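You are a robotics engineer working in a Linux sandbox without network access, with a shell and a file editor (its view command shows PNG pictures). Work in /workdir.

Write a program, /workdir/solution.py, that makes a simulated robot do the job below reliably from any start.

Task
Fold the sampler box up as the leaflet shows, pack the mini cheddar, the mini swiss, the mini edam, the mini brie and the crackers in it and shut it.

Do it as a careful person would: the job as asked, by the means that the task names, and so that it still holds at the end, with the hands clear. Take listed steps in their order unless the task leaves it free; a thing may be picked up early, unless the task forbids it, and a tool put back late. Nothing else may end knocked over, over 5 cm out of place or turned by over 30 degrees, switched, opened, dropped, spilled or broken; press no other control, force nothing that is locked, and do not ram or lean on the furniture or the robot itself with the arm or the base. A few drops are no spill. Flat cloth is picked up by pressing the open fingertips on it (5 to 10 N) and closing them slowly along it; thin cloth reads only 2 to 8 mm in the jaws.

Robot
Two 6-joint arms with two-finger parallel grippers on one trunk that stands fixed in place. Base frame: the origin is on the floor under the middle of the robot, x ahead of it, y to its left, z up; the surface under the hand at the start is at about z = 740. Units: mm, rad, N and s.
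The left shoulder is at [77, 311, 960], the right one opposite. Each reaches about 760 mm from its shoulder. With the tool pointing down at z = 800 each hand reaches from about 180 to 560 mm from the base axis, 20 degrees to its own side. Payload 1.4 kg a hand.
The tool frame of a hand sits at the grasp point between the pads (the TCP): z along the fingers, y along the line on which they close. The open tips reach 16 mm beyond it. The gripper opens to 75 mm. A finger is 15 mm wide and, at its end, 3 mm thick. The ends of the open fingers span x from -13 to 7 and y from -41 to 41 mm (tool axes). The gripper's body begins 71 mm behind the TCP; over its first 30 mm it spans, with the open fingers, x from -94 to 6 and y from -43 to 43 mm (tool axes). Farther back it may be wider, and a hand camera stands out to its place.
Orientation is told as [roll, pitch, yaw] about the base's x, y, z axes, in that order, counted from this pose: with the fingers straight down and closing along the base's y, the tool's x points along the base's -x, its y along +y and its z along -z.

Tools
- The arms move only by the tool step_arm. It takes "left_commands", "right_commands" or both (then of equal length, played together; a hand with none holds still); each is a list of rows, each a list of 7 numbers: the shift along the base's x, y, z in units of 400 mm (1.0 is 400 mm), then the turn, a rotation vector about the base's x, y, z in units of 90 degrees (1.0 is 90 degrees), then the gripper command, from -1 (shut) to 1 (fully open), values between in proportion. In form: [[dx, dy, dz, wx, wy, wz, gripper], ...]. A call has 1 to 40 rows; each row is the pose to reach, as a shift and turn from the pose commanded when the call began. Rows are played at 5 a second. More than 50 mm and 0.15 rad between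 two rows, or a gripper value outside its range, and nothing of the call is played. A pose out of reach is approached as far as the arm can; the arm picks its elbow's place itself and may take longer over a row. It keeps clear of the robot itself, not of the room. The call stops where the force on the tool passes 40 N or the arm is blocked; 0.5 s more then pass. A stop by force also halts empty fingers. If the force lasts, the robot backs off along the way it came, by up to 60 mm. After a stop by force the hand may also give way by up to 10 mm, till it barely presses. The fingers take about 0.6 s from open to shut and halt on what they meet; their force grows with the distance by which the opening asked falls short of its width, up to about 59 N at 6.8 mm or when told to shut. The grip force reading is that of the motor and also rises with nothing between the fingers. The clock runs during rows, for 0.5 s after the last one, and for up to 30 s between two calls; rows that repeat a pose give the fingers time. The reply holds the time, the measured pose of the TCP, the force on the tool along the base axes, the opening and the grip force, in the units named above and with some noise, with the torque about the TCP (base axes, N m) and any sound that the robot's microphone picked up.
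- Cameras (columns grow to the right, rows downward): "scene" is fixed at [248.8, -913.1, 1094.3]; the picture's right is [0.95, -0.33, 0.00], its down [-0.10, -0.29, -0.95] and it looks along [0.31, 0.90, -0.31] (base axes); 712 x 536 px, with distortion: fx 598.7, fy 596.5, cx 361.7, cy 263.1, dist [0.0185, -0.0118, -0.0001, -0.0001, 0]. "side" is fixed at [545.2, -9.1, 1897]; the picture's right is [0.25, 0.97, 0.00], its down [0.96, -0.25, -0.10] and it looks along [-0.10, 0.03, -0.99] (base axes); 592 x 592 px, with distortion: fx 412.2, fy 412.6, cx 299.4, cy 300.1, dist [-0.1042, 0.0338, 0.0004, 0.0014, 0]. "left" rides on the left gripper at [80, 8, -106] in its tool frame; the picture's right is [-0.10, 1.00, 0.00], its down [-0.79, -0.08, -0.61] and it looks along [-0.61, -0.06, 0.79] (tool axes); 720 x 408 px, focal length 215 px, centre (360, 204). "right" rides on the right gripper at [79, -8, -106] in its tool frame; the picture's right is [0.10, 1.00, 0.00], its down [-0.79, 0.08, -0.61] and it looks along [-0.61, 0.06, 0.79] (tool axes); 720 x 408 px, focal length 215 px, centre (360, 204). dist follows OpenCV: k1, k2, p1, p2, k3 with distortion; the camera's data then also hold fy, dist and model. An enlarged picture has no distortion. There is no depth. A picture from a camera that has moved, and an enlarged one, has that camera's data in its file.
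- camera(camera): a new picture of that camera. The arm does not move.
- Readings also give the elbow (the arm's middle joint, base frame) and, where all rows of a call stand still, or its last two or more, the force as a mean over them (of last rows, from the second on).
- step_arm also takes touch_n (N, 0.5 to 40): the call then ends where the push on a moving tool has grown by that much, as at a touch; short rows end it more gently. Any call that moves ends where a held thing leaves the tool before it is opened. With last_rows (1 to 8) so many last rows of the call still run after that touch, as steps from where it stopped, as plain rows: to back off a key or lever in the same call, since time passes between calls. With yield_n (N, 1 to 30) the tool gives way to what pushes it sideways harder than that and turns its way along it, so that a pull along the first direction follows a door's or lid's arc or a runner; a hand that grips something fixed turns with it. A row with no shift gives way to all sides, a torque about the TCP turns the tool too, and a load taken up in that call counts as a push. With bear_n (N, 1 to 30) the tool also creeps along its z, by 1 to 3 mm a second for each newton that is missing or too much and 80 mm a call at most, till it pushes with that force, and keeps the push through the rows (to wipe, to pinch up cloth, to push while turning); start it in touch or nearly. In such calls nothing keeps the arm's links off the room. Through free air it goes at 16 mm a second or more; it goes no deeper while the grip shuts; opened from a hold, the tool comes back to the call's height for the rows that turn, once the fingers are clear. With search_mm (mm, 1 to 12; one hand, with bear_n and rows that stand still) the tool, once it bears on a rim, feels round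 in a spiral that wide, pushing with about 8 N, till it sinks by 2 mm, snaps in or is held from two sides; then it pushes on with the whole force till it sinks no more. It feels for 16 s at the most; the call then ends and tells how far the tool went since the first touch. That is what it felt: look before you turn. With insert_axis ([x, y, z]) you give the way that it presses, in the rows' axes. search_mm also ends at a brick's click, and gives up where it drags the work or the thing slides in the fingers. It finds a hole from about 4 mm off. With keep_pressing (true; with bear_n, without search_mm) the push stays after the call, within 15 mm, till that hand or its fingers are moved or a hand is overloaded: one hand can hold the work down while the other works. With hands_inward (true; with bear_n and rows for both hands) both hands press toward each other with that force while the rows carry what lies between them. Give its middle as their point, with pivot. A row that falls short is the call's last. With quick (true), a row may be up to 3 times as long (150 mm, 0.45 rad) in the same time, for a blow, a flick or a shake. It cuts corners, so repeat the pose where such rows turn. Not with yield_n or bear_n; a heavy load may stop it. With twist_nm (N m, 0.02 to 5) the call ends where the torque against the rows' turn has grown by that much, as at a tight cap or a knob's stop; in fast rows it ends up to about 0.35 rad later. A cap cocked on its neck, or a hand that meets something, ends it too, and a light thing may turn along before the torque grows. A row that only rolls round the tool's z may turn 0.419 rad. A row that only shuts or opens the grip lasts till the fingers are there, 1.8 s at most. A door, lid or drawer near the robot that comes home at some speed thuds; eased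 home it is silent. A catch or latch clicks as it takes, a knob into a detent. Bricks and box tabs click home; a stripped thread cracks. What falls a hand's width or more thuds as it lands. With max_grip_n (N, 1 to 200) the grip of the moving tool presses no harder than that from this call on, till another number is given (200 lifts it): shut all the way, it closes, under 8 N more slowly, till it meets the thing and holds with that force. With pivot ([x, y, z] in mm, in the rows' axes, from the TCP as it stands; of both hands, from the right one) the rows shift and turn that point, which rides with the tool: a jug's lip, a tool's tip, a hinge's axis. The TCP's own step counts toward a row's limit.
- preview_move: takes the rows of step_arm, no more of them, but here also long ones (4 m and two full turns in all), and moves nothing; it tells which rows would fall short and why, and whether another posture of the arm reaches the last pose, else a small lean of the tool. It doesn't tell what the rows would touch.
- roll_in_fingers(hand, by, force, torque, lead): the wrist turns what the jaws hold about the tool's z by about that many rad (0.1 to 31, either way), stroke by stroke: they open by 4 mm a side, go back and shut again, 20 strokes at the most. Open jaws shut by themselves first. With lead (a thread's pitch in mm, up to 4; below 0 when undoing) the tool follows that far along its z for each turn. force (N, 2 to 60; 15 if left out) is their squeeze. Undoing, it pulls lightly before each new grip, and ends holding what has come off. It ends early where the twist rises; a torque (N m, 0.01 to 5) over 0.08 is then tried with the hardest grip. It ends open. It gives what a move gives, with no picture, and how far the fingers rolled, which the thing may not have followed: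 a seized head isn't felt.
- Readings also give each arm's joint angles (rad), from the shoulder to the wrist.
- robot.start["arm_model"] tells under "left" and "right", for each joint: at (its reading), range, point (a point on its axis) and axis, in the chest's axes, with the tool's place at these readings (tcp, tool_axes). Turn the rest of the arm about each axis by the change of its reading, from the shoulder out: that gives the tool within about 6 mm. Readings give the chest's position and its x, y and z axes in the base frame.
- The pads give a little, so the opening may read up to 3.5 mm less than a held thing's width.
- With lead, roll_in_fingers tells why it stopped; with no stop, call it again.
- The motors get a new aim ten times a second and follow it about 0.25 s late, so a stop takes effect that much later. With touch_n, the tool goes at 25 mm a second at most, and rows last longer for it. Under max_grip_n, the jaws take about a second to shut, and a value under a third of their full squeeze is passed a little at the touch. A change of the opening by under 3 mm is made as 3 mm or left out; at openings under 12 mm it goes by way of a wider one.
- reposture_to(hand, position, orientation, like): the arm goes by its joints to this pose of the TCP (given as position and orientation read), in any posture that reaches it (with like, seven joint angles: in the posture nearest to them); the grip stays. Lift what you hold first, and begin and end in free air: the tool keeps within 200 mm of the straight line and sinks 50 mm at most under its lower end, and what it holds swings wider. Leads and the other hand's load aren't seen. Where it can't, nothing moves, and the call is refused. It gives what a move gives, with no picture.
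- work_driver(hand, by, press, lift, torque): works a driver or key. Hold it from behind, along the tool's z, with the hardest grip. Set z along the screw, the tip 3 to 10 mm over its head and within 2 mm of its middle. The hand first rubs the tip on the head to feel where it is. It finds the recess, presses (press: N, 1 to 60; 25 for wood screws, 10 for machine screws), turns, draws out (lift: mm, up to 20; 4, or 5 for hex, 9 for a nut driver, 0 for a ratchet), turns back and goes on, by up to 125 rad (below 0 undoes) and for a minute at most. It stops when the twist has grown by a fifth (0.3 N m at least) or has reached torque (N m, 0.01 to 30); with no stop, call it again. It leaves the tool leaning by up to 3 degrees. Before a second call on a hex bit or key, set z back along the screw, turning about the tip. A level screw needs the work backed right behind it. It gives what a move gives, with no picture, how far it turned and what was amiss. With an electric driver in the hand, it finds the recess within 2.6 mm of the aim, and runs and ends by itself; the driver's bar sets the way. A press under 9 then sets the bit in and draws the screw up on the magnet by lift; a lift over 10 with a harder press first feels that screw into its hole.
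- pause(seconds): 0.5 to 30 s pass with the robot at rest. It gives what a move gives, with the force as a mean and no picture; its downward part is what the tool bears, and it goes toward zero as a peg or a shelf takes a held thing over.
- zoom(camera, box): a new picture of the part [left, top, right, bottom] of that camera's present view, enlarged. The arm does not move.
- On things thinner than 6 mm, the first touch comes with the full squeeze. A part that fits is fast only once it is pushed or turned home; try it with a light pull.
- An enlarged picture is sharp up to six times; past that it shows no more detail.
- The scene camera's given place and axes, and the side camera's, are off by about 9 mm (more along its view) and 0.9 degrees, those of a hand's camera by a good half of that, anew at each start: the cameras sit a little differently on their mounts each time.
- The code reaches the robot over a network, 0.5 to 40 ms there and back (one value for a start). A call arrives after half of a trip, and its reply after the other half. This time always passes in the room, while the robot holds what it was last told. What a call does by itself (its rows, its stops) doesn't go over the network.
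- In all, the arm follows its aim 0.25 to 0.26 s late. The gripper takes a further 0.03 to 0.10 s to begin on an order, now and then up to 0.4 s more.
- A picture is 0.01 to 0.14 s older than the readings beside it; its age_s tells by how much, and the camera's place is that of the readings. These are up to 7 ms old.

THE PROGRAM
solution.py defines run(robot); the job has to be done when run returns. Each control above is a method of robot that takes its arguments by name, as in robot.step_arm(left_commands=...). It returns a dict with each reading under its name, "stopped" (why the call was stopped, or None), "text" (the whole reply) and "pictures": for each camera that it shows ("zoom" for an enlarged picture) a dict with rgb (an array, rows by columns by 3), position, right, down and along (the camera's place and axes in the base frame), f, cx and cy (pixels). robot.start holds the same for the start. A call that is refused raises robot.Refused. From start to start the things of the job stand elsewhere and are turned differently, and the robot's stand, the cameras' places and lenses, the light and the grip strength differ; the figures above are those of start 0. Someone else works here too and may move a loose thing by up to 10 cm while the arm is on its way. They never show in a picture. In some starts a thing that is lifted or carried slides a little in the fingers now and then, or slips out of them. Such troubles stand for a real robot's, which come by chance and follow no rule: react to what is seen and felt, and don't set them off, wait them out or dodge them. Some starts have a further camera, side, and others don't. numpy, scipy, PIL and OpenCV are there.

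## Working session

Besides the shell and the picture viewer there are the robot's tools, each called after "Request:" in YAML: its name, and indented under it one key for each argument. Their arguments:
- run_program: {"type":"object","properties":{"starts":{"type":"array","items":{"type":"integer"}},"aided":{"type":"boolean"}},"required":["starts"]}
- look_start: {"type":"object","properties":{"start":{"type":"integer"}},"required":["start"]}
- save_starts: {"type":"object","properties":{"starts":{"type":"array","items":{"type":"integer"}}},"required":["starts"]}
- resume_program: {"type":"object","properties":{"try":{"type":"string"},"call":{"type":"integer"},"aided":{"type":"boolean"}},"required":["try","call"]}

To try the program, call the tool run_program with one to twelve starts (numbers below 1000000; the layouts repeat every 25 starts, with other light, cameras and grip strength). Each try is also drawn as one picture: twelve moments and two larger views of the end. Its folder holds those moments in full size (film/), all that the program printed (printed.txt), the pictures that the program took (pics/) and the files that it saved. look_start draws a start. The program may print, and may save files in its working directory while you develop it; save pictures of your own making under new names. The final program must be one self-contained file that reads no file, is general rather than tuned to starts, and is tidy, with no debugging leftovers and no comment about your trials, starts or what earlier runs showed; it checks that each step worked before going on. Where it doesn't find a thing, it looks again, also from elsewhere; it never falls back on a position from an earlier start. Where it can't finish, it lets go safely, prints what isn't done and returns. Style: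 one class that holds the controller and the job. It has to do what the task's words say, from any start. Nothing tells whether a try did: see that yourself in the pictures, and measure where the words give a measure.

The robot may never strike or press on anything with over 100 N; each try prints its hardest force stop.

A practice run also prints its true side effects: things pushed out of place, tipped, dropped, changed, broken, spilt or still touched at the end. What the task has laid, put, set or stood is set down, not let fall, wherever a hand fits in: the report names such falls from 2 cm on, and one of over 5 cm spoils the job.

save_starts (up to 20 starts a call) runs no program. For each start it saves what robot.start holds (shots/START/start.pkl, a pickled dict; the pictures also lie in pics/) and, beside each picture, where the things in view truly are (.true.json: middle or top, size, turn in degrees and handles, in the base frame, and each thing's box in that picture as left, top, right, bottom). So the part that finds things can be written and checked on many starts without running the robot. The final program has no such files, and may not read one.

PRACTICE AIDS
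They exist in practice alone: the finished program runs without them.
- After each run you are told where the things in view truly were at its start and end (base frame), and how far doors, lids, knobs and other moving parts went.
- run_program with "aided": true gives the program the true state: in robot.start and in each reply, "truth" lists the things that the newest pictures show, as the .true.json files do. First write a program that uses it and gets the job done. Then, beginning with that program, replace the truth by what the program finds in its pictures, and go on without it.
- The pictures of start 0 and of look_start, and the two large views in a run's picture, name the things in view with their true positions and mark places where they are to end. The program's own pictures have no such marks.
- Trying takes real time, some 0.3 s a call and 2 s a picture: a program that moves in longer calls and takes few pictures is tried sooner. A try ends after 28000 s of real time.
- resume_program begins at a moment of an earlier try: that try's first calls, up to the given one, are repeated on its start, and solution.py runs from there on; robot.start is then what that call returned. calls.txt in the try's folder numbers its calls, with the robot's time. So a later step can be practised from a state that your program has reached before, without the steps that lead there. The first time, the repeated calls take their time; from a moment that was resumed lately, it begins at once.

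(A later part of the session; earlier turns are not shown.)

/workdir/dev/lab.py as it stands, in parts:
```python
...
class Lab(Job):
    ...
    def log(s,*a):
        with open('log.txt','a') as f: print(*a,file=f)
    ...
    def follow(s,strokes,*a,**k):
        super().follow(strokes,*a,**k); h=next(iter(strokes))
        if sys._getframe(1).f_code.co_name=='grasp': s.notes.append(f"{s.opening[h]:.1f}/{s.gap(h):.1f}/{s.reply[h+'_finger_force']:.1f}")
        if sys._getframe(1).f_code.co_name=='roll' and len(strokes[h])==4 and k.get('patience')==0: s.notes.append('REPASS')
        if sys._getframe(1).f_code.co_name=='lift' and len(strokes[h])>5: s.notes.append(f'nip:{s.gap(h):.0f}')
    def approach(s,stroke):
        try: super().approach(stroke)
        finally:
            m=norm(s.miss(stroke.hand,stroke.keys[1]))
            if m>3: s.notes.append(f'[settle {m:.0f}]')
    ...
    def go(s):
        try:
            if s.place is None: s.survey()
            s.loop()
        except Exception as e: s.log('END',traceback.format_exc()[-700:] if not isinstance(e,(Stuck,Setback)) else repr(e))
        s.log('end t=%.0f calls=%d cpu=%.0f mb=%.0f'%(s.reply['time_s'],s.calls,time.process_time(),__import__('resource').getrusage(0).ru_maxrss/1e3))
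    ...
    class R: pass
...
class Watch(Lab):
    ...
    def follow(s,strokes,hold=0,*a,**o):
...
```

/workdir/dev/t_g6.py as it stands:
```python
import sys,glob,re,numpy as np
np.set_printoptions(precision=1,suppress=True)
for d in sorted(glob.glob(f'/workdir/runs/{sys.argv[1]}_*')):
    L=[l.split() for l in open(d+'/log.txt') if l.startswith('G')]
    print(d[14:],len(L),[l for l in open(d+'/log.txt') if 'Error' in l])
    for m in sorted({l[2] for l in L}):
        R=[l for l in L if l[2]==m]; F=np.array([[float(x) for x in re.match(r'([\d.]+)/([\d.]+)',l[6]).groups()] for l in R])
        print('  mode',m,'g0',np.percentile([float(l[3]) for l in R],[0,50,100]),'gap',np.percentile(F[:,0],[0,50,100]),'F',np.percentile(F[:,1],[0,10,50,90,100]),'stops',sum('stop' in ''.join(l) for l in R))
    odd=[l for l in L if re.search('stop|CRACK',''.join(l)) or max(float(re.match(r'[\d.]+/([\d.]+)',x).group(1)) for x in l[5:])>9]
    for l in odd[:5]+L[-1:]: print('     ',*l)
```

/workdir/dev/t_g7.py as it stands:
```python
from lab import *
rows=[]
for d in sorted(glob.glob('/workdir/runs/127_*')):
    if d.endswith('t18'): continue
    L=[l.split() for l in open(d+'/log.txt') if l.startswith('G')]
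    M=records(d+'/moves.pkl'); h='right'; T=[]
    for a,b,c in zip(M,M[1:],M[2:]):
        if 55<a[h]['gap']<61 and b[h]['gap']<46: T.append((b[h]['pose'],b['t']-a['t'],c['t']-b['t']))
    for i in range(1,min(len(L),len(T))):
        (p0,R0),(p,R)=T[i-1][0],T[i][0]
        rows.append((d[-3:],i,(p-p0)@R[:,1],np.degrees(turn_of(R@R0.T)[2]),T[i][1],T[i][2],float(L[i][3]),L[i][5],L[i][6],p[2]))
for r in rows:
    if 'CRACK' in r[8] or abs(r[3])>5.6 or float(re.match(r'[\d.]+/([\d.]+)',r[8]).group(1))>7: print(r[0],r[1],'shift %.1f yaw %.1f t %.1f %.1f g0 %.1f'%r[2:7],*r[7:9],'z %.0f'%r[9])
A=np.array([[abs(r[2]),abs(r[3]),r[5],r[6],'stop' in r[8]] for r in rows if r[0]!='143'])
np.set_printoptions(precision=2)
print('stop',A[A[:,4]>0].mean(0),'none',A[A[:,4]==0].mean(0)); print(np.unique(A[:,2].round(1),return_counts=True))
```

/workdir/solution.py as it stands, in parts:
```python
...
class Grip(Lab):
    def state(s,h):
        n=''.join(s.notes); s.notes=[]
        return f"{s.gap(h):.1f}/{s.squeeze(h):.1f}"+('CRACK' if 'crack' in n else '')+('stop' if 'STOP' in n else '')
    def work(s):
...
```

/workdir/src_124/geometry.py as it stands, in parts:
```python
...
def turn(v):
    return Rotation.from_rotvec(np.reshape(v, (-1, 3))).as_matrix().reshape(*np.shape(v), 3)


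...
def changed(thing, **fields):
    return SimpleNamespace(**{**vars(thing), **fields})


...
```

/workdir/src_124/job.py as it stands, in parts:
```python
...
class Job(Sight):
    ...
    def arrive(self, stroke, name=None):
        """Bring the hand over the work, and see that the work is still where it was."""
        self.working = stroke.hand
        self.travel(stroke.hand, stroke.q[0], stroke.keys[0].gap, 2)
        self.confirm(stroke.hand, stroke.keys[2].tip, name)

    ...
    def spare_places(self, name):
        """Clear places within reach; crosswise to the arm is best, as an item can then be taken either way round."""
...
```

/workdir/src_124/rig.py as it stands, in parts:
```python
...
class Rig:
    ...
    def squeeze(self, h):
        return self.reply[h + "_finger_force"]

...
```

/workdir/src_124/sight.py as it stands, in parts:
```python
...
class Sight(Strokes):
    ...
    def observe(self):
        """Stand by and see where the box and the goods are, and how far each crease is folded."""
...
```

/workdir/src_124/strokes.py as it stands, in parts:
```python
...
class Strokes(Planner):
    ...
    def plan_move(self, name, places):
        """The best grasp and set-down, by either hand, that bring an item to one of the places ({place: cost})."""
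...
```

```bash
cd /workdir/dev; python t_g6.py 127 2>&1 | cut -c1-170; python t_g7.py 2>&1 | tail -30
```

```text
127_start103 75 []
  mode 0 g0 [43.2 43.8 44. ] gap [39.6 40.9 41.5] F [ 0.6  1.   2.3  4.6 12.9] stops 7
      G 2 0 43.2 40.9 43.2/0.1 40.9/5.1stop
      G 4 0 43.4 41.1 43.5/0.1 41.2/3.9stop
      G 8 0 43.2 40.9 43.2/0.1 40.9/4.9stop
      G 14 0 43.2 40.9 43.2/0.1 40.9/4.8stop
      G 17 0 43.2 40.9 43.2/0.0 40.9/5.0stop 40.9/5.1 40.9/5.7
      G 74 0 43.8 41.5 43.6/0.0 40.9/2.1
127_start143 31 []
  mode 1 g0 [44.2 44.5 45. ] gap [41.  41.2 42. ] F [0.  2.1 4.2 6.3 6.8] stops 3
      G 7 1 45.0 41.3 45.0/0.0 41.5/2.4stop 41.5/2.8 41.5/2.7
      G 25 1 45.0 41.3 45.0/0.0 41.5/3.3 41.5/2.6stop 41.5/2.8
      G 30 1 44.5 40.8 44.5/0.0 41.0/0.0CRACKstop
      G 30 1 44.5 40.8 44.5/0.0 41.0/0.0CRACKstop
127_start18 40 []
  mode 0 g0 [41.2 41.7 42. ] gap [39.  39.8 41.2] F [ 0.   1.7  6.5 15.6 18.5] stops 0
  mode 1 g0 [42.2 43.  43. ] gap [39.2 39.8 40.4] F [ 1.3  3.1  6.3 10.1 16.3] stops 0
  mode 2 g0 [42.2 43.  43. ] gap [38.8 39.8 40.8] F [ 0.1  7.9 15.6 25.8 55.5] stops 1
      G 0 0 42.0 39.7 42.0/0.7 41.2/17.3
      G 2 2 43.0 38.7 42.8/0.1 40.8/21.6
      G 5 2 43.0 38.7 42.8/0.0 39.8/11.8 39.8/11.8 39.8/12.5
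      G 8 2 43.0 38.7 42.8/0.2 39.8/12.0
      G 11 2 43.0 38.7 43.2/0.1 39.8/15.8 39.8/15.7 39.8/15.5
      G 39 0 42.0 39.7 42.0/0.1 39.2/0.0 39.2/0.2 39.2/0.2
127_start38 25 []
  mode 0 g0 [43.5 43.8 44.1] gap [40.8 41.5 41.8] F [0.1 2.4 3.7 4.8 5.9] stops 7
      G 1 0 43.5 41.2 43.5/0.0 41.1/5.5stop 41.1/5.2 41.1/4.8
      G 2 0 44.1 41.8 44.2/0.2 41.8/3.8stop
      G 3 0 43.8 41.5 43.9/0.1 41.5/3.7stop 41.5/4.0 41.5/3.2
      G 15 0 44.1 41.8 44.2/0.0 41.8/4.6stop 41.8/3.4 41.8/3.8
      G 16 0 43.8 41.5 43.5/0.1 41.5/4.9stop
      G 24 0 43.5 41.2 43.5/0.4 40.8/0.1CRACKstop
127_start69 75 []
  mode 0 g0 [43.2 43.5 44.1] gap [41.  41.3 42. ] F [1.7 2.3 3.7 4.9 6.1] stops 16
      G 2 0 43.2 40.9 43.3/0.1 41.2/4.9stop
      G 5 0 43.2 40.9 43.3/0.0 41.0/4.4stop 41.0/4.5 41.0/4.5
      G 10 0 43.2 40.9 43.3/0.1 41.0/4.4stop
      G 21 0 44.1 41.8 44.1/0.0 42.0/4.8 41.9/3.4stop 41.6/2.4
      G 23 0 43.2 40.9 43.3/0.2 41.0/3.8stop 41.0/4.2stop 41.0/3.7
      G 74 0 43.2 40.9 43.3/0.1 41.0/4.6stop
127_start99 25 []
  mode 0 g0 [43.2 43.6 44. ] gap [41.2 41.4 42. ] F [0.1 2.3 4.3 6.1 6.5] stops 2
      G 1 0 43.6 41.3 43.6/0.1 41.6/5.9stop 41.4/5.8 41.4/5.2
      G 24 0 43.2 40.9 43.4/1.4 41.2/0.1CRACKstop
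      G 24 0 43.2 40.9 43.4/1.4 41.2/0.1CRACKstop
103 20 shift 1.7 yaw 4.1 t 1.1 0.9 g0 43.2 43.2/0.0 39.6/12.9stop z 761
103 25 shift 3.2 yaw -5.9 t 1.2 1.1 g0 44.0 43.9/0.1 41.2/1.0 z 757
103 30 shift -1.0 yaw -6.0 t 1.1 1.1 g0 43.8 43.6/0.1 40.9/1.3 z 757
103 34 shift 0.3 yaw 6.8 t 1.1 1.1 g0 44.0 43.9/0.1 41.2/1.6 z 759
103 38 shift 3.1 yaw 6.0 t 1.1 1.1 g0 43.2 43.2/0.0 40.6/2.5 z 757
103 43 shift 1.4 yaw 6.8 t 1.1 1.1 g0 43.9 43.9/0.3 41.2/2.3 z 759
103 44 shift -0.6 yaw -6.1 t 1.1 1.1 g0 43.2 43.2/0.1 40.6/2.5 z 757
103 46 shift 0.7 yaw 5.7 t 1.1 1.1 g0 43.9 43.9/0.0 41.2/2.6 z 761
103 54 shift -3.5 yaw -6.2 t 1.1 1.1 g0 44.0 44.1/0.1 41.2/0.9 z 759
103 63 shift -1.4 yaw -7.6 t 1.1 1.2 g0 43.3 43.4/0.1 40.8/2.7 z 757
143 30 shift -2.2 yaw -5.2 t 1.1 1.4 g0 44.5 44.5/0.0 41.0/0.0CRACKstop z 761
t38 24 shift -0.4 yaw 4.8 t 1.1 1.4 g0 43.5 43.5/0.4 40.8/0.1CRACKstop z 759
t69 44 shift 4.6 yaw -5.8 t 1.2 1.1 g0 43.5 43.5/0.0 41.2/3.1 z 758
t69 45 shift -4.0 yaw 5.8 t 1.2 1.1 g0 43.2 43.3/0.6 41.4/5.9 z 762
t69 59 shift 2.4 yaw 6.0 t 1.1 1.2 g0 43.2 43.3/0.1 41.2/5.5 z 759
t99 24 shift -0.0 yaw 5.1 t 1.2 0.8 g0 43.2 43.4/1.4 41.2/0.1CRACKstop z 762
stop [ 2.11  2.8   1.27 43.42  1.  ] none [ 2.14  2.54  1.14 43.68  0.  ]
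(array([0.8, 0.9, 1. , 1.1, 1.2, 1.4, 1.5, 1.6, 1.8]), array([ 1,  7,  3, 98, 67,  7, 11,  1,  1]))
```

```bash
cd /workdir; cat > dev/x_grip6.py <<'EOF'
import sys; sys.path.insert(0,'/workdir/dev')
from lab import *
S=int(os.getcwd().split('start')[-1]); K=S//25
class Grip(Lab):
    def state(s,h):
        n=''.join(s.notes); s.notes=[]
        return f"{s.gap(h):.1f}/{s.squeeze(h):.1f}"+('CRACK' if 'crack' in n else '')+('stop' if 'STOP' in n else '')
    def work(s):
        s.mark=s.calls; s.observe()
        name='crackers'; w=ITEMS[name].width
        pick,put=s.plan_move(name,s.spare_places(name)).strokes
        h,(over,near,down)=pick.hand,pick.keys
        s.arrive(pick,name); s.approach(pick); s.follow({h:[down]},1,4,max_grip_n=200); zero=0; s.chance=np.random.default_rng(S); yaw=0
        for i in range(45):
            old=yaw; yaw=s.chance.uniform(1,4)*(-1)**i
            k=changed(down,tip=down.tip+down.R[:,1]*s.chance.uniform(-3,3),R=turn(UP*rad(yaw))@down.R,opening=58)
            s.follow({h:[k]},2); s.notes=[]; o=[]; aim=w+2.3; same=0
            for j in range(10):
                s.follow({h:[changed(k,opening=aim+4.5)]},1)
                g=s.gap(h); ask=g-np.floor(g-aim+.15); s.follow({h:[changed(k,opening=ask)]},2); o.append(f'{ask:.1f}:'+s.state(h))
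                if 'CRACK' in o[-1]: break
                if s.squeeze(h)<2: aim=ask-1
                elif s.gap(h)<w+.1 or same>=2: break
                else: same+=1; aim=ask
            s.follow({h:[changed(k,tip=k.tip+15*UP,opening=ask)]},3); o.append('up:'+s.state(h))
            s.follow({h:[changed(k,opening=ask)]},1); o.append(s.state(h))
            s.log('G',i,f'{yaw-old:.1f}',*o)
            zero=zero+1 if s.squeeze(h)<.6 else 0
            if 'CRACK' in ''.join(o) or zero>3: break
            s.follow({h:[changed(k,opening=58)]},1)
        return False
def run(robot):
    Grip(robot).go()
EOF
cp dev/x_grip6.py solution.py
```

```text
(no output)
```

Request:
run_program:
  starts: [38,69,99,103,143,163]
  aided: true

```text
start 38: the program ran to its end; ended at 191 s after 289 calls; force stops 0; side effects: mini crackers broken; picture: runs/128_start38/film.png
truly, at the start (base frame, mm): sampler box middle [457.0, 7.0, 741.0], turned 156.0 degrees; mini cheddar middle [538.0, 316.0, 751.0], turned 102.0 degrees; sampler box inside top [456.0, 5.0, 743.0], turned 156.0 degrees; mini swiss middle [415.0, -426.0, 751.0], turned -148.0 degrees; mini edam middle [430.0, 365.0, 751.0], turned -24.0 degrees; mini brie middle [730.0, 206.0, 751.0], turned -147.0 degrees; crackers middle [516.0, -585.0, 751.0], turned 32.0 degrees; sampler box right lid wing middle [249.0, -179.0, 741.0], turned to 0.0 degrees (shut 90.0, open 0.0); sampler box right back ear middle [292.0, -59.0, 741.0], turned to 0.0 degrees (shut 90.0, open 0.0); sampler box lid middle [353.0, -222.0, 741.0], turned to 0.0 degrees (shut 90.0, open 0.0); sampler box back wall middle [404.0, -110.0, 741.0], turned to -0.0 degrees (shut 90.0, open 0.0); sampler box lid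 flap middle [304.0, -330.0, 741.0], turned to 0.0 degrees (shut 90.0, open 0.0); sampler box right side middle [345.0, 57.0, 741.0], turned to 0.0 degrees (shut 90.0, open 0.0); sampler box left lid wing middle [455.0, -272.0, 741.0], turned to 0.0 degrees (shut 90.0, open 0.0); sampler box left back ear middle [516.0, -160.0, 741.0], turned to 0.0 degrees (shut 90.0, open 0.0); sampler box left side middle [569.0, -44.0, 741.0], turned to 0.0 degrees (shut 90.0, open 0.0)
truly, at the end (base frame, mm): sampler box middle [457.0, 7.0, 741.0], turned 156.0 degrees; mini cheddar middle [538.0, 316.0, 751.0], turned 102.0 degrees; sampler box inside top [456.0, 5.0, 743.0], turned 156.0 degrees; mini swiss middle [415.0, -426.0, 751.0], turned -148.0 degrees; mini edam middle [430.0, 365.0, 751.0], turned -24.0 degrees; mini brie middle [730.0, 206.0, 751.0], turned -147.0 degrees; crackers middle [509.0, -589.0, 751.0], turned 33.0 degrees; sampler box left lid wing middle [455.0, -272.0, 741.0], turned to 0.0 degrees (shut 90.0, open 0.0); sampler box lid flap middle [304.0, -330.0, 741.0], turned to 0.0 degrees (shut 90.0, open 0.0); sampler box right front ear middle [398.0, 174.0, 741.0], turned to -0.0 degrees (shut 90.0, open 0.0); sign rest middle [425.0, -960.0, 749.0], turned -90.0 degrees; tasting sign middle [424.0, -960.0, 781.0], turned -90.0 degrees; sampler box lid middle [353.0, -222.0, 741.0], turned to 0.0 degrees (shut 90.0, open 0.0); toothpick pot middle [340.0, -950.0, 772.0], turned -90.0 degrees; sampler box inner wall middle [535.0, 177.0, 741.0], turned to 0.0 degrees (shut 90.0, open 0.0); sampler box right side middle [345.0, 57.0, 741.0], turned to 0.0 degrees (shut 90.0, open 0.0)
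truly, parts that move: sampler box right lid wing turns from 90 (shut) to 0 (open) degrees: 0 at the start, 0 to 0 on the way, 0 at the end; sampler box right back ear turns from 90 (shut) to 0 (open) degrees: 0 at the start, 0 to 0 on the way, 0 at the end; sampler box lid turns from 90 (shut) to 0 (open) degrees: 0 at the start, 0 to 0 on the way, 0 at the end; sampler box back wall turns from 90 (shut) to 0 (open) degrees: -0 at the start, -0 to -0 on the way, -0 at the end; sampler box lid flap turns from 90 (shut) to 0 (open) degrees: 0 at the start, 0 to 0 on the way, 0 at the end; sampler box right side turns from 90 (shut) to 0 (open) degrees: 0 at the start, 0 to 0 on the way, 0 at the end; sampler box left lid wing turns from 90 (shut) to 0 (open) degrees: 0 at the start, 0 to 0 on the way, 0 at the end; sampler box left back ear turns from 90 (shut) to 0 (open) degrees: 0 at the start, 0 to 0 on the way, 0 at the end

start 69: the program ran to its end; ended at 209 s after 311 calls; force stops 0; side effects: mini crackers broken; picture: runs/128_start69/film.png
truly, at the start (base frame, mm): sampler box middle [506.0, 1.0, 741.0], turned 157.0 degrees; mini cheddar middle [639.0, 392.0, 751.0], turned 159.0 degrees; sampler box inside top [506.0, 0.0, 743.0], turned 157.0 degrees; mini swiss middle [330.0, -472.0, 751.0], turned -166.0 degrees; mini edam middle [446.0, 339.0, 751.0], turned -97.0 degrees; mini brie middle [657.0, 257.0, 751.0], turned -32.0 degrees; crackers middle [480.0, -558.0, 751.0], turned -160.0 degrees; sampler box lid flap middle [362.0, -339.0, 741.0], turned to 0.0 degrees (shut 90.0, open 0.0); sampler box lid middle [408.0, -230.0, 741.0], turned to 0.0 degrees (shut 90.0, open 0.0); sampler box right lid wing middle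 [303.0, -189.0, 741.0], turned to 0.0 degrees (shut 90.0, open 0.0); sampler box left lid wing middle [511.0, -278.0, 741.0], turned to 0.0 degrees (shut 90.0, open 0.0); sampler box right front ear middle [443.0, 167.0, 741.0], turned to -0.0 degrees (shut 90.0, open 0.0)
truly, at the end (base frame, mm): sampler box middle [506.0, 1.0, 741.0], turned 157.0 degrees; mini cheddar middle [639.0, 392.0, 751.0], turned 159.0 degrees; sampler box inside top [506.0, 0.0, 743.0], turned 157.0 degrees; mini swiss middle [330.0, -472.0, 751.0], turned -166.0 degrees; mini edam middle [446.0, 339.0, 751.0], turned -97.0 degrees; mini brie middle [657.0, 257.0, 751.0], turned -32.0 degrees; crackers middle [475.0, -559.0, 751.0], turned -159.0 degrees; sampler box lid flap middle [362.0, -339.0, 741.0], turned to 0.0 degrees (shut 90.0, open 0.0); sampler box left lid wing middle [511.0, -278.0, 741.0], turned to 0.0 degrees (shut 90.0, open 0.0); sampler box lid middle [408.0, -230.0, 741.0], turned to 0.0 degrees (shut 90.0, open 0.0); sampler box right front ear middle [443.0, 167.0, 741.0], turned to -0.0 degrees (shut 90.0, open 0.0); sampler box left back ear middle [570.0, -164.0, 741.0], turned to 0.0 degrees (shut 90.0, open 0.0); sign rest middle [425.0, -960.0, 749.0], turned -90.0 degrees; tasting sign middle [424.0, -960.0, 781.0], turned -90.0 degrees; sampler box right lid wing middle [303.0, -189.0, 741.0], turned to 0.0 degrees (shut 90.0, open 0.0); toothpick pot middle [340.0, -950.0, 772.0], turned -90.0 degrees
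truly, parts that move: sampler box lid flap turns from 90 (shut) to 0 (open) degrees: 0 at the start, 0 to 0 on the way, 0 at the end; sampler box lid turns from 90 (shut) to 0 (open) degrees: 0 at the start, 0 to 0 on the way, 0 at the end; sampler box right lid wing turns from 90 (shut) to 0 (open) degrees: 0 at the start, 0 to 0 on the way, 0 at the end; sampler box left lid wing turns from 90 (shut) to 0 (open) degrees: 0 at the start, 0 to 0 on the way, 0 at the end; sampler box right front ear turns from 90 (shut) to 0 (open) degrees: -0 at the start, -0 to -0 on the way, -0 at the end; sampler box back wall turns from 90 (shut) to 0 (open) degrees: -0 at the start, -0 to -0 on the way, -0 at the end; sampler box right back ear turns from 90 (shut) to 0 (open) degrees: 0 at the start, 0 to 0 on the way, 0 at the end; sampler box right side turns from 90 (shut) to 0 (open) degrees: 0 at the start, 0 to 0 on the way, 0 at the end

start 99: the program ran to its end; ended at 94 s after 115 calls; force stops 0; side effects: mini crackers broken; picture: runs/128_start99/film.png
truly, at the start (base frame, mm): sampler box middle [364.0, -15.0, 741.0], turned -162.0 degrees; mini cheddar middle [598.0, 275.0, 751.0], turned 114.0 degrees; sampler box inside top [365.0, -16.0, 743.0], turned -162.0 degrees; mini swiss middle [339.0, -575.0, 751.0], turned -67.0 degrees; mini edam middle [360.0, 285.0, 751.0], turned 144.0 degrees; mini brie middle [564.0, 154.0, 751.0], turned 97.0 degrees; crackers middle [543.0, -467.0, 751.0], turned -159.0 degrees; sampler box right back ear middle [286.0, -174.0, 741.0], turned to 0.0 degrees (shut 90.0, open 0.0); sampler box right lid wing middle [335.0, -292.0, 741.0], turned to 0.0 degrees (shut 90.0, open 0.0); sampler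 box back wall middle [404.0, -137.0, 741.0], turned to -0.0 degrees (shut 90.0, open 0.0); sampler box lid middle [442.0, -254.0, 741.0], turned to 0.0 degrees (shut 90.0, open 0.0); sampler box right side middle [247.0, -52.0, 741.0], turned to 0.0 degrees (shut 90.0, open 0.0); sampler box left back ear middle [521.0, -98.0, 741.0], turned to 0.0 degrees (shut 90.0, open 0.0); sampler box left lid wing middle [550.0, -222.0, 741.0], turned to 0.0 degrees (shut 90.0, open 0.0); sampler box lid flap middle [478.0, -366.0, 741.0], turned to 0.0 degrees (shut 90.0, open 0.0); sampler box left side middle [481.0, 23.0, 741.0], turned to 0.0 degrees (shut 90.0, open 0.0)
truly, at the end (base frame, mm): sampler box middle [364.0, -15.0, 741.0], turned -162.0 degrees; mini cheddar middle [598.0, 275.0, 751.0], turned 114.0 degrees; sampler box inside top [365.0, -16.0, 743.0], turned -162.0 degrees; mini swiss middle [339.0, -575.0, 751.0], turned -67.0 degrees; mini edam middle [360.0, 285.0, 751.0], turned 144.0 degrees; mini brie middle [564.0, 154.0, 751.0], turned 97.0 degrees; crackers middle [543.0, -465.0, 751.0], turned -158.0 degrees; sampler box lid flap middle [478.0, -366.0, 741.0], turned to 0.0 degrees (shut 90.0, open 0.0); sampler box lid middle [442.0, -254.0, 741.0], turned to 0.0 degrees (shut 90.0, open 0.0); sampler box left lid wing middle [550.0, -222.0, 741.0], turned to 0.0 degrees (shut 90.0, open 0.0); sampler box right lid wing middle [335.0, -292.0, 741.0], turned to 0.0 degrees (shut 90.0, open 0.0); sampler box leaflet middle [730.0, -168.0, 873.0], turned -86.0 degrees; sampler box back wall middle [404.0, -137.0, 741.0], turned to -0.0 degrees (shut 90.0, open 0.0); sampler box left back ear middle [521.0, -98.0, 741.0], turned to 0.0 degrees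 (shut 90.0, open 0.0); sampler box inner wall middle [307.0, 164.0, 741.0], turned to 0.0 degrees (shut 90.0, open 0.0); sampler box right back ear middle [286.0, -174.0, 741.0], turned to 0.0 degrees (shut 90.0, open 0.0)
truly, parts that move: sampler box right back ear turns from 90 (shut) to 0 (open) degrees: 0 at the start, 0 to 0 on the way, 0 at the end; sampler box right lid wing turns from 90 (shut) to 0 (open) degrees: 0 at the start, 0 to 0 on the way, 0 at the end; sampler box back wall turns from 90 (shut) to 0 (open) degrees: -0 at the start, -0 to -0 on the way, -0 at the end; sampler box lid turns from 90 (shut) to 0 (open) degrees: 0 at the start, 0 to 0 on the way, 0 at the end; sampler box right side turns from 90 (shut) to 0 (open) degrees: 0 at the start, 0 to 0 on the way, 0 at the end; sampler box left back ear turns from 90 (shut) to 0 (open) degrees: 0 at the start, 0 to 0 on the way, 0 at the end; sampler box left lid wing turns from 90 (shut) to 0 (open) degrees: 0 at the start, 0 to 0 on the way, 0 at the end; sampler box lid flap turns from 90 (shut) to 0 (open) degrees: 0 at the start, 0 to 0 on the way, 0 at the end

start 103: the program ran to its end; ended at 97 s after 115 calls; force stops 0; side effects: mini crackers broken; picture: runs/128_start103/film.png
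truly, at the start (base frame, mm): sampler box middle [441.0, -62.0, 741.0], turned -166.0 degrees; mini cheddar middle [425.0, 234.0, 751.0], turned -41.0 degrees; sampler box inside top [441.0, -63.0, 743.0], turned -166.0 degrees; mini swiss middle [297.0, -288.0, 751.0], turned -74.0 degrees; mini edam middle [635.0, 233.0, 751.0], turned -65.0 degrees; mini brie middle [505.0, 339.0, 751.0], turned -116.0 degrees; crackers middle [574.0, -518.0, 751.0], turned -179.0 degrees; sampler box right side middle [322.0, -92.0, 741.0], turned to 0.0 degrees (shut 90.0, open 0.0); sampler box right back ear middle [353.0, -216.0, 741.0], turned to 0.0 degrees (shut 90.0, open 0.0); sampler box right front ear middle [290.0, 32.0, 741.0], turned to -0.0 degrees (shut 90.0, open 0.0); sampler box back wall middle [473.0, -186.0, 741.0], turned to -0.0 degrees (shut 90.0, open 0.0); sampler box right lid wing middle [395.0, -336.0, 741.0], turned to 0.0 degrees (shut 90.0, open 0.0); sampler box front wall middle [409.0, 63.0, 741.0], turned to -0.0 degrees (shut 90.0, open 0.0); sampler box wall top middle [402.0, 92.0, 741.0], turned to -0.0 degrees (shut 90.0, open 0.0); sampler box lid middle [503.0, -305.0, 741.0], turned to 0.0 degrees (shut 90.0, open 0.0); sampler box inner wall middle [395.0, 120.0, 741.0], turned to 0.0 degrees (shut 90.0, open 0.0)
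truly, at the end (base frame, mm): sampler box middle [441.0, -62.0, 741.0], turned -166.0 degrees; mini cheddar middle [425.0, 234.0, 751.0], turned -41.0 degrees; sampler box inside top [441.0, -63.0, 743.0], turned -166.0 degrees; mini swiss middle [297.0, -288.0, 751.0], turned -74.0 degrees; mini edam middle [635.0, 233.0, 751.0], turned -65.0 degrees; mini brie middle [505.0, 339.0, 751.0], turned -116.0 degrees; crackers middle [580.0, -520.0, 751.0], turned -177.0 degrees; sampler box lid flap middle [533.0, -420.0, 741.0], turned to 0.0 degrees (shut 90.0, open 0.0); sampler box lid middle [503.0, -305.0, 741.0], turned to 0.0 degrees (shut 90.0, open 0.0); sampler box left lid wing middle [614.0, -280.0, 741.0], turned to 0.0 degrees (shut 90.0, open 0.0); sampler box right lid wing middle [395.0, -336.0, 741.0], turned to 0.0 degrees (shut 90.0, open 0.0); sampler box back wall middle [473.0, -186.0, 741.0], turned to -0.0 degrees (shut 90.0, open 0.0); sampler box left back ear middle [592.0, -155.0, 741.0], turned to 0.0 degrees (shut 90.0, open 0.0); sampler box right back ear middle [353.0, -216.0, 741.0], turned to 0.0 degrees (shut 90.0, open 0.0); sampler box inner wall middle [395.0, 120.0, 741.0], turned to 0.0 degrees (shut 90.0, open 0.0); sampler box leaflet middle [778.0, -161.0, 873.0], turned -90.0 degrees
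truly, parts that move: sampler box right side turns from 90 (shut) to 0 (open) degrees: 0 at the start, 0 to 0 on the way, 0 at the end; sampler box right back ear turns from 90 (shut) to 0 (open) degrees: 0 at the start, 0 to 0 on the way, 0 at the end; sampler box right front ear turns from 90 (shut) to 0 (open) degrees: -0 at the start, -0 to -0 on the way, -0 at the end; sampler box back wall turns from 90 (shut) to 0 (open) degrees: -0 at the start, -0 to -0 on the way, -0 at the end; sampler box right lid wing turns from 90 (shut) to 0 (open) degrees: 0 at the start, 0 to 0 on the way, 0 at the end; sampler box front wall turns from 90 (shut) to 0 (open) degrees: -0 at the start, -0 to -0 on the way, -0 at the end; sampler box wall top turns from 90 (shut) to 0 (open) degrees: -0 at the start, -0 to -0 on the way, -0 at the end; sampler box lid turns from 90 (shut) to 0 (open) degrees: 0 at the start, 0 to 0 on the way, 0 at the end

start 143: the program ran to its end; ended at 95 s after 115 calls; force stops 0; side effects: mini crackers broken; picture: runs/128_start143/film.png
truly, at the start (base frame, mm): sampler box middle [457.0, 105.0, 741.0], turned 176.0 degrees; mini cheddar middle [676.0, 394.0, 751.0], turned 152.0 degrees; sampler box inside top [457.0, 104.0, 743.0], turned 176.0 degrees; mini swiss middle [365.0, -425.0, 751.0], turned 167.0 degrees; mini edam middle [548.0, 463.0, 751.0], turned -150.0 degrees; mini brie middle [418.0, 430.0, 751.0], turned -96.0 degrees; crackers middle [545.0, -354.0, 751.0], turned -103.0 degrees; sampler box right front ear middle [344.0, 242.0, 741.0], turned to -0.0 degrees (shut 90.0, open 0.0); sampler box right side middle [334.0, 115.0, 741.0], turned to 0.0 degrees (shut 90.0, open 0.0);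 sampler box front wall middle [467.0, 233.0, 741.0], turned to -0.0 degrees (shut 90.0, open 0.0); sampler box wall top middle [469.0, 263.0, 741.0], turned to -0.0 degrees (shut 90.0, open 0.0); sampler box inner wall middle [471.0, 292.0, 741.0], turned to 0.0 degrees (shut 90.0, open 0.0); sampler box lid flap middle [428.0, -263.0, 741.0], turned to 0.0 degrees (shut 90.0, open 0.0); sampler box right back ear middle [324.0, -12.0, 741.0], turned to 0.0 degrees (shut 90.0, open 0.0); sampler box right lid wing middle [324.0, -140.0, 741.0], turned to 0.0 degrees (shut 90.0, open 0.0); sampler box left front ear middle [589.0, 223.0, 741.0], turned to -0.0 degrees (shut 90.0, open 0.0)
truly, at the end (base frame, mm): sampler box middle [457.0, 105.0, 741.0], turned 176.0 degrees; mini cheddar middle [676.0, 394.0, 751.0], turned 152.0 degrees; sampler box inside top [457.0, 104.0, 743.0], turned 176.0 degrees; mini swiss middle [365.0, -425.0, 751.0], turned 167.0 degrees; mini edam middle [548.0, 463.0, 751.0], turned -150.0 degrees; mini brie middle [418.0, 430.0, 751.0], turned -96.0 degrees; crackers middle [553.0, -356.0, 751.0], turned -103.0 degrees; sampler box lid flap middle [428.0, -263.0, 741.0], turned to 0.0 degrees (shut 90.0, open 0.0); sampler box left lid wing middle [550.0, -158.0, 741.0], turned to 0.0 degrees (shut 90.0, open 0.0); sampler box lid middle [437.0, -145.0, 741.0], turned to 0.0 degrees (shut 90.0, open 0.0); sampler box right lid wing middle [324.0, -140.0, 741.0], turned to 0.0 degrees (shut 90.0, open 0.0); sampler box right front ear middle [344.0, 242.0, 741.0], turned to -0.0 degrees (shut 90.0, open 0.0); sampler box left back ear middle [570.0, -31.0, 741.0], turned to 0.0 degrees (shut 90.0, open 0.0); sampler box back wall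 middle [447.0, -23.0, 741.0], turned to -0.0 degrees (shut 90.0, open 0.0); sampler box inner wall middle [471.0, 292.0, 741.0], turned to 0.0 degrees (shut 90.0, open 0.0); sampler box wall top middle [469.0, 263.0, 741.0], turned to -0.0 degrees (shut 90.0, open 0.0)
truly, parts that move: sampler box right front ear turns from 90 (shut) to 0 (open) degrees: -0 at the start, -0 to -0 on the way, -0 at the end; sampler box right side turns from 90 (shut) to 0 (open) degrees: 0 at the start, 0 to 0 on the way, 0 at the end; sampler box front wall turns from 90 (shut) to 0 (open) degrees: -0 at the start, -0 to -0 on the way, -0 at the end; sampler box wall top turns from 90 (shut) to 0 (open) degrees: -0 at the start, -0 to -0 on the way, -0 at the end; sampler box inner wall turns from 90 (shut) to 0 (open) degrees: 0 at the start, 0 to 0 on the way, 0 at the end; sampler box lid flap turns from 90 (shut) to 0 (open) degrees: 0 at the start, 0 to 0 on the way, 0 at the end; sampler box right back ear turns from 90 (shut) to 0 (open) degrees: 0 at the start, 0 to 0 on the way, 0 at the end; sampler box right lid wing turns from 90 (shut) to 0 (open) degrees: 0 at the start, 0 to 0 on the way, 0 at the end

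start 163: the program ran to its end; ended at 128 s after 167 calls; force stops 0; side effects: mini crackers broken; picture: runs/128_start163/film.png
truly, at the start (base frame, mm): sampler box middle [457.0, 6.0, 741.0], turned 156.0 degrees; mini cheddar middle [539.0, 316.0, 751.0], turned 102.0 degrees; sampler box inside top [456.0, 5.0, 743.0], turned 156.0 degrees; mini swiss middle [415.0, -426.0, 751.0], turned -148.0 degrees; mini edam middle [431.0, 365.0, 751.0], turned -24.0 degrees; mini brie middle [730.0, 206.0, 751.0], turned -147.0 degrees; crackers middle [515.0, -585.0, 751.0], turned 32.0 degrees; sampler box right side middle [345.0, 57.0, 741.0], turned to 0.0 degrees (shut 90.0, open 0.0); sampler box right front ear middle [398.0, 173.0, 741.0], turned to -0.0 degrees (shut 90.0, open 0.0); sampler box right back ear middle [292.0, -59.0, 741.0], turned to 0.0 degrees (shut 90.0, open 0.0); sampler box front wall middle [510.0, 123.0, 741.0], turned to -0.0 degrees (shut 90.0, open 0.0); sampler box lid flap middle [304.0, -330.0, 741.0], turned to 0.0 degrees (shut 90.0, open 0.0); sampler box wall top middle [523.0, 150.0, 741.0], turned to -0.0 degrees (shut 90.0, open 0.0); sampler box inner wall middle [535.0, 177.0, 741.0], turned to 0.0 degrees (shut 90.0, open 0.0); sampler box back wall middle [404.0, -110.0, 741.0], turned to -0.0 degrees (shut 90.0, open 0.0); sampler box left side middle [569.0, -45.0, 741.0], turned to 0.0 degrees (shut 90.0, open 0.0)
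truly, at the end (base frame, mm): sampler box middle [457.0, 6.0, 741.0], turned 156.0 degrees; mini cheddar middle [539.0, 316.0, 751.0], turned 102.0 degrees; sampler box inside top [456.0, 5.0, 743.0], turned 156.0 degrees; mini swiss middle [415.0, -426.0, 751.0], turned -148.0 degrees; mini edam middle [431.0, 365.0, 751.0], turned -24.0 degrees; mini brie middle [730.0, 206.0, 751.0], turned -147.0 degrees; crackers middle [514.0, -587.0, 751.0], turned 31.0 degrees; sampler box left lid wing middle [454.0, -272.0, 741.0], turned to 0.0 degrees (shut 90.0, open 0.0); sampler box lid flap middle [304.0, -330.0, 741.0], turned to 0.0 degrees (shut 90.0, open 0.0); sampler box right front ear middle [398.0, 173.0, 741.0], turned to -0.0 degrees (shut 90.0, open 0.0); sign rest middle [425.0, -960.0, 749.0], turned -90.0 degrees; tasting sign middle [424.0, -960.0, 781.0], turned -90.0 degrees; sampler box lid middle [353.0, -222.0, 741.0], turned to 0.0 degrees (shut 90.0, open 0.0); toothpick pot middle [340.0, -950.0, 772.0], turned -90.0 degrees; sampler box inner wall middle [535.0, 177.0, 741.0], turned to 0.0 degrees (shut 90.0, open 0.0); sampler box left back ear middle [516.0, -161.0, 741.0], turned to 0.0 degrees (shut 90.0, open 0.0)
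truly, parts that move: sampler box right side turns from 90 (shut) to 0 (open) degrees: 0 at the start, 0 to 0 on the way, 0 at the end; sampler box right front ear turns from 90 (shut) to 0 (open) degrees: -0 at the start, -0 to -0 on the way, -0 at the end; sampler box right back ear turns from 90 (shut) to 0 (open) degrees: 0 at the start, 0 to 0 on the way, 0 at the end; sampler box front wall turns from 90 (shut) to 0 (open) degrees: -0 at the start, -0 to -0 on the way, -0 at the end; sampler box lid flap turns from 90 (shut) to 0 (open) degrees: 0 at the start, 0 to 0 on the way, 0 at the end; sampler box wall top turns from 90 (shut) to 0 (open) degrees: -0 at the start, -0 to -0 on the way, -0 at the end; sampler box inner wall turns from 90 (shut) to 0 (open) degrees: 0 at the start, 0 to 0 on the way, 0 at the end; sampler box back wall turns from 90 (shut) to 0 (open) degrees: -0 at the start, -0 to -0 on the way, -0 at the end
```

```bash
cd /workdir/runs; for s in 38 69 99 103 143 163; do echo == $s; grep ^G 128_start$s/log.txt | tail -7 | cut -c1-200; done
```

```text
== 38
G 0 2.5 45.0:44.9/0.0 44.0:43.9/0.0 43.6:43.9/0.5 42.6:42.8/0.0 41.6:41.8/1.4 40.5:40.5/10.3stop up:40.5/10.2 40.5/10.6
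G 1 -5.6 44.3:44.2/0.2 43.3:43.2/0.0 42.2:41.1/8.3 up:41.1/8.7 41.1/7.4
G 2 7.0 45.0:45.2/1.0 44.3:44.2/0.0 43.3:43.5/0.2 42.2:41.1/6.0 up:41.1/6.1 41.1/6.4
G 3 -7.3 45.0:45.2/0.0 43.9:43.9/0.1 42.9:43.2/1.9 42.2:42.5/3.5 42.6:42.8/2.2 42.9:43.2/1.6 42.2:42.5/3.2 up:42.5/2.5 42.5/2.2
G 4 5.8 44.6:44.5/0.7 43.6:43.9/1.5 42.9:43.2/2.2 42.9:43.2/0.9 42.2:42.5/1.2 41.6:41.8/2.6 up:41.8/1.8stop 41.8/1.2
G 5 -3.7 44.6:44.5/0.0 43.6:43.5/0.1 42.6:42.5/0.0 41.6:41.8/1.5 40.5:40.5/10.4stop up:40.5/11.0 40.5/10.8
G 6 4.6 44.3:44.5/1.7 43.3:43.9/1.3 42.6:42.8/1.9 41.9:42.2/0.1CRACKstop up:42.2/0.0 42.2/0.0
== 69
G 0 2.7 45.0:44.9/0.1 44.0:44.0/0.0 43.0:43.0/0.2 42.1:42.0/0.2 41.1:41.4/1.8 40.4:41.2/3.6 up:41.2/4.0 41.2/3.6
G 1 -6.3 45.1:45.1/0.1 44.2:44.1/0.0 43.2:43.1/0.1 43.0:43.1/0.0 42.1:42.1/0.5 41.2:41.4/1.2 40.5:41.2/3.5 up:41.2/3.4 41.2/3.3
G 2 6.0 45.1:45.1/0.0 44.2:44.1/0.1 43.2:43.1/0.1 43.0:43.1/0.1 42.1:42.3/0.3 41.4:41.6/1.8 40.7:41.2/3.3 up:41.2/3.1 41.2/3.5
G 3 -5.1 45.1:45.2/0.0 44.2:44.2/0.1 43.2:43.3/0.1 42.2:42.3/0.4 41.4:41.6/1.9 40.7:41.2/2.9 up:41.2/3.2 41.2/3.4
G 4 3.7 45.1:45.2/0.0 44.2:44.2/0.0 43.2:43.3/0.1 42.2:42.1/0.0 41.2:41.4/1.8 40.5:41.2/3.5 up:41.2/3.0 41.2/2.7
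G 5 -4.4 45.1:45.2/0.1 44.2:44.2/0.1 43.2:43.3/0.1 42.2:42.3/0.9 41.4:41.9/2.2 up:41.9/2.2 41.9/2.6
G 6 7.2 44.9:44.8/0.0 43.9:44.0/0.5 42.9:43.1/1.0 42.1:42.4/2.0 42.3:42.3/0.0CRACK up:42.3/0.1 42.3/0.0
== 99
G 0 2.5 45.0:45.0/0.0 44.0:44.0/0.0 43.0:43.0/0.1 42.0:42.0/0.2 41.0:41.4/0.0CRACKstop up:41.4/0.0 41.4/0.1
== 103
G 0 1.9 45.0:45.0/0.1 44.0:43.9/0.1 42.9:43.0/0.0 42.0:42.0/0.5 41.0:40.6/0.0CRACKstop up:40.6/0.1 40.6/0.1
== 143
G 0 2.2 45.0:45.0/0.0 44.0:44.0/0.0 43.0:43.0/0.1 42.0:42.0/0.0 41.0:40.5/0.0CRACKstop up:40.5/0.1 40.5/0.0
== 163
G 0 3.4 45.0:45.0/0.0 44.0:43.9/0.0 43.5:43.6/0.1 42.8:42.8/1.2 41.7:42.1/1.6 41.0:41.4/3.1 up:41.4/3.1 41.4/2.4
G 1 -6.1 44.3:44.3/0.3 43.2:43.2/0.5 42.4:42.5/1.1 41.4:41.0/9.3stop up:40.7/9.1 40.7/8.9
G 2 4.4 44.6:44.6/0.1 43.5:43.6/0.1 42.4:42.5/0.1 41.4:41.8/0.1CRACK up:41.8/0.0 41.8/0.1
```

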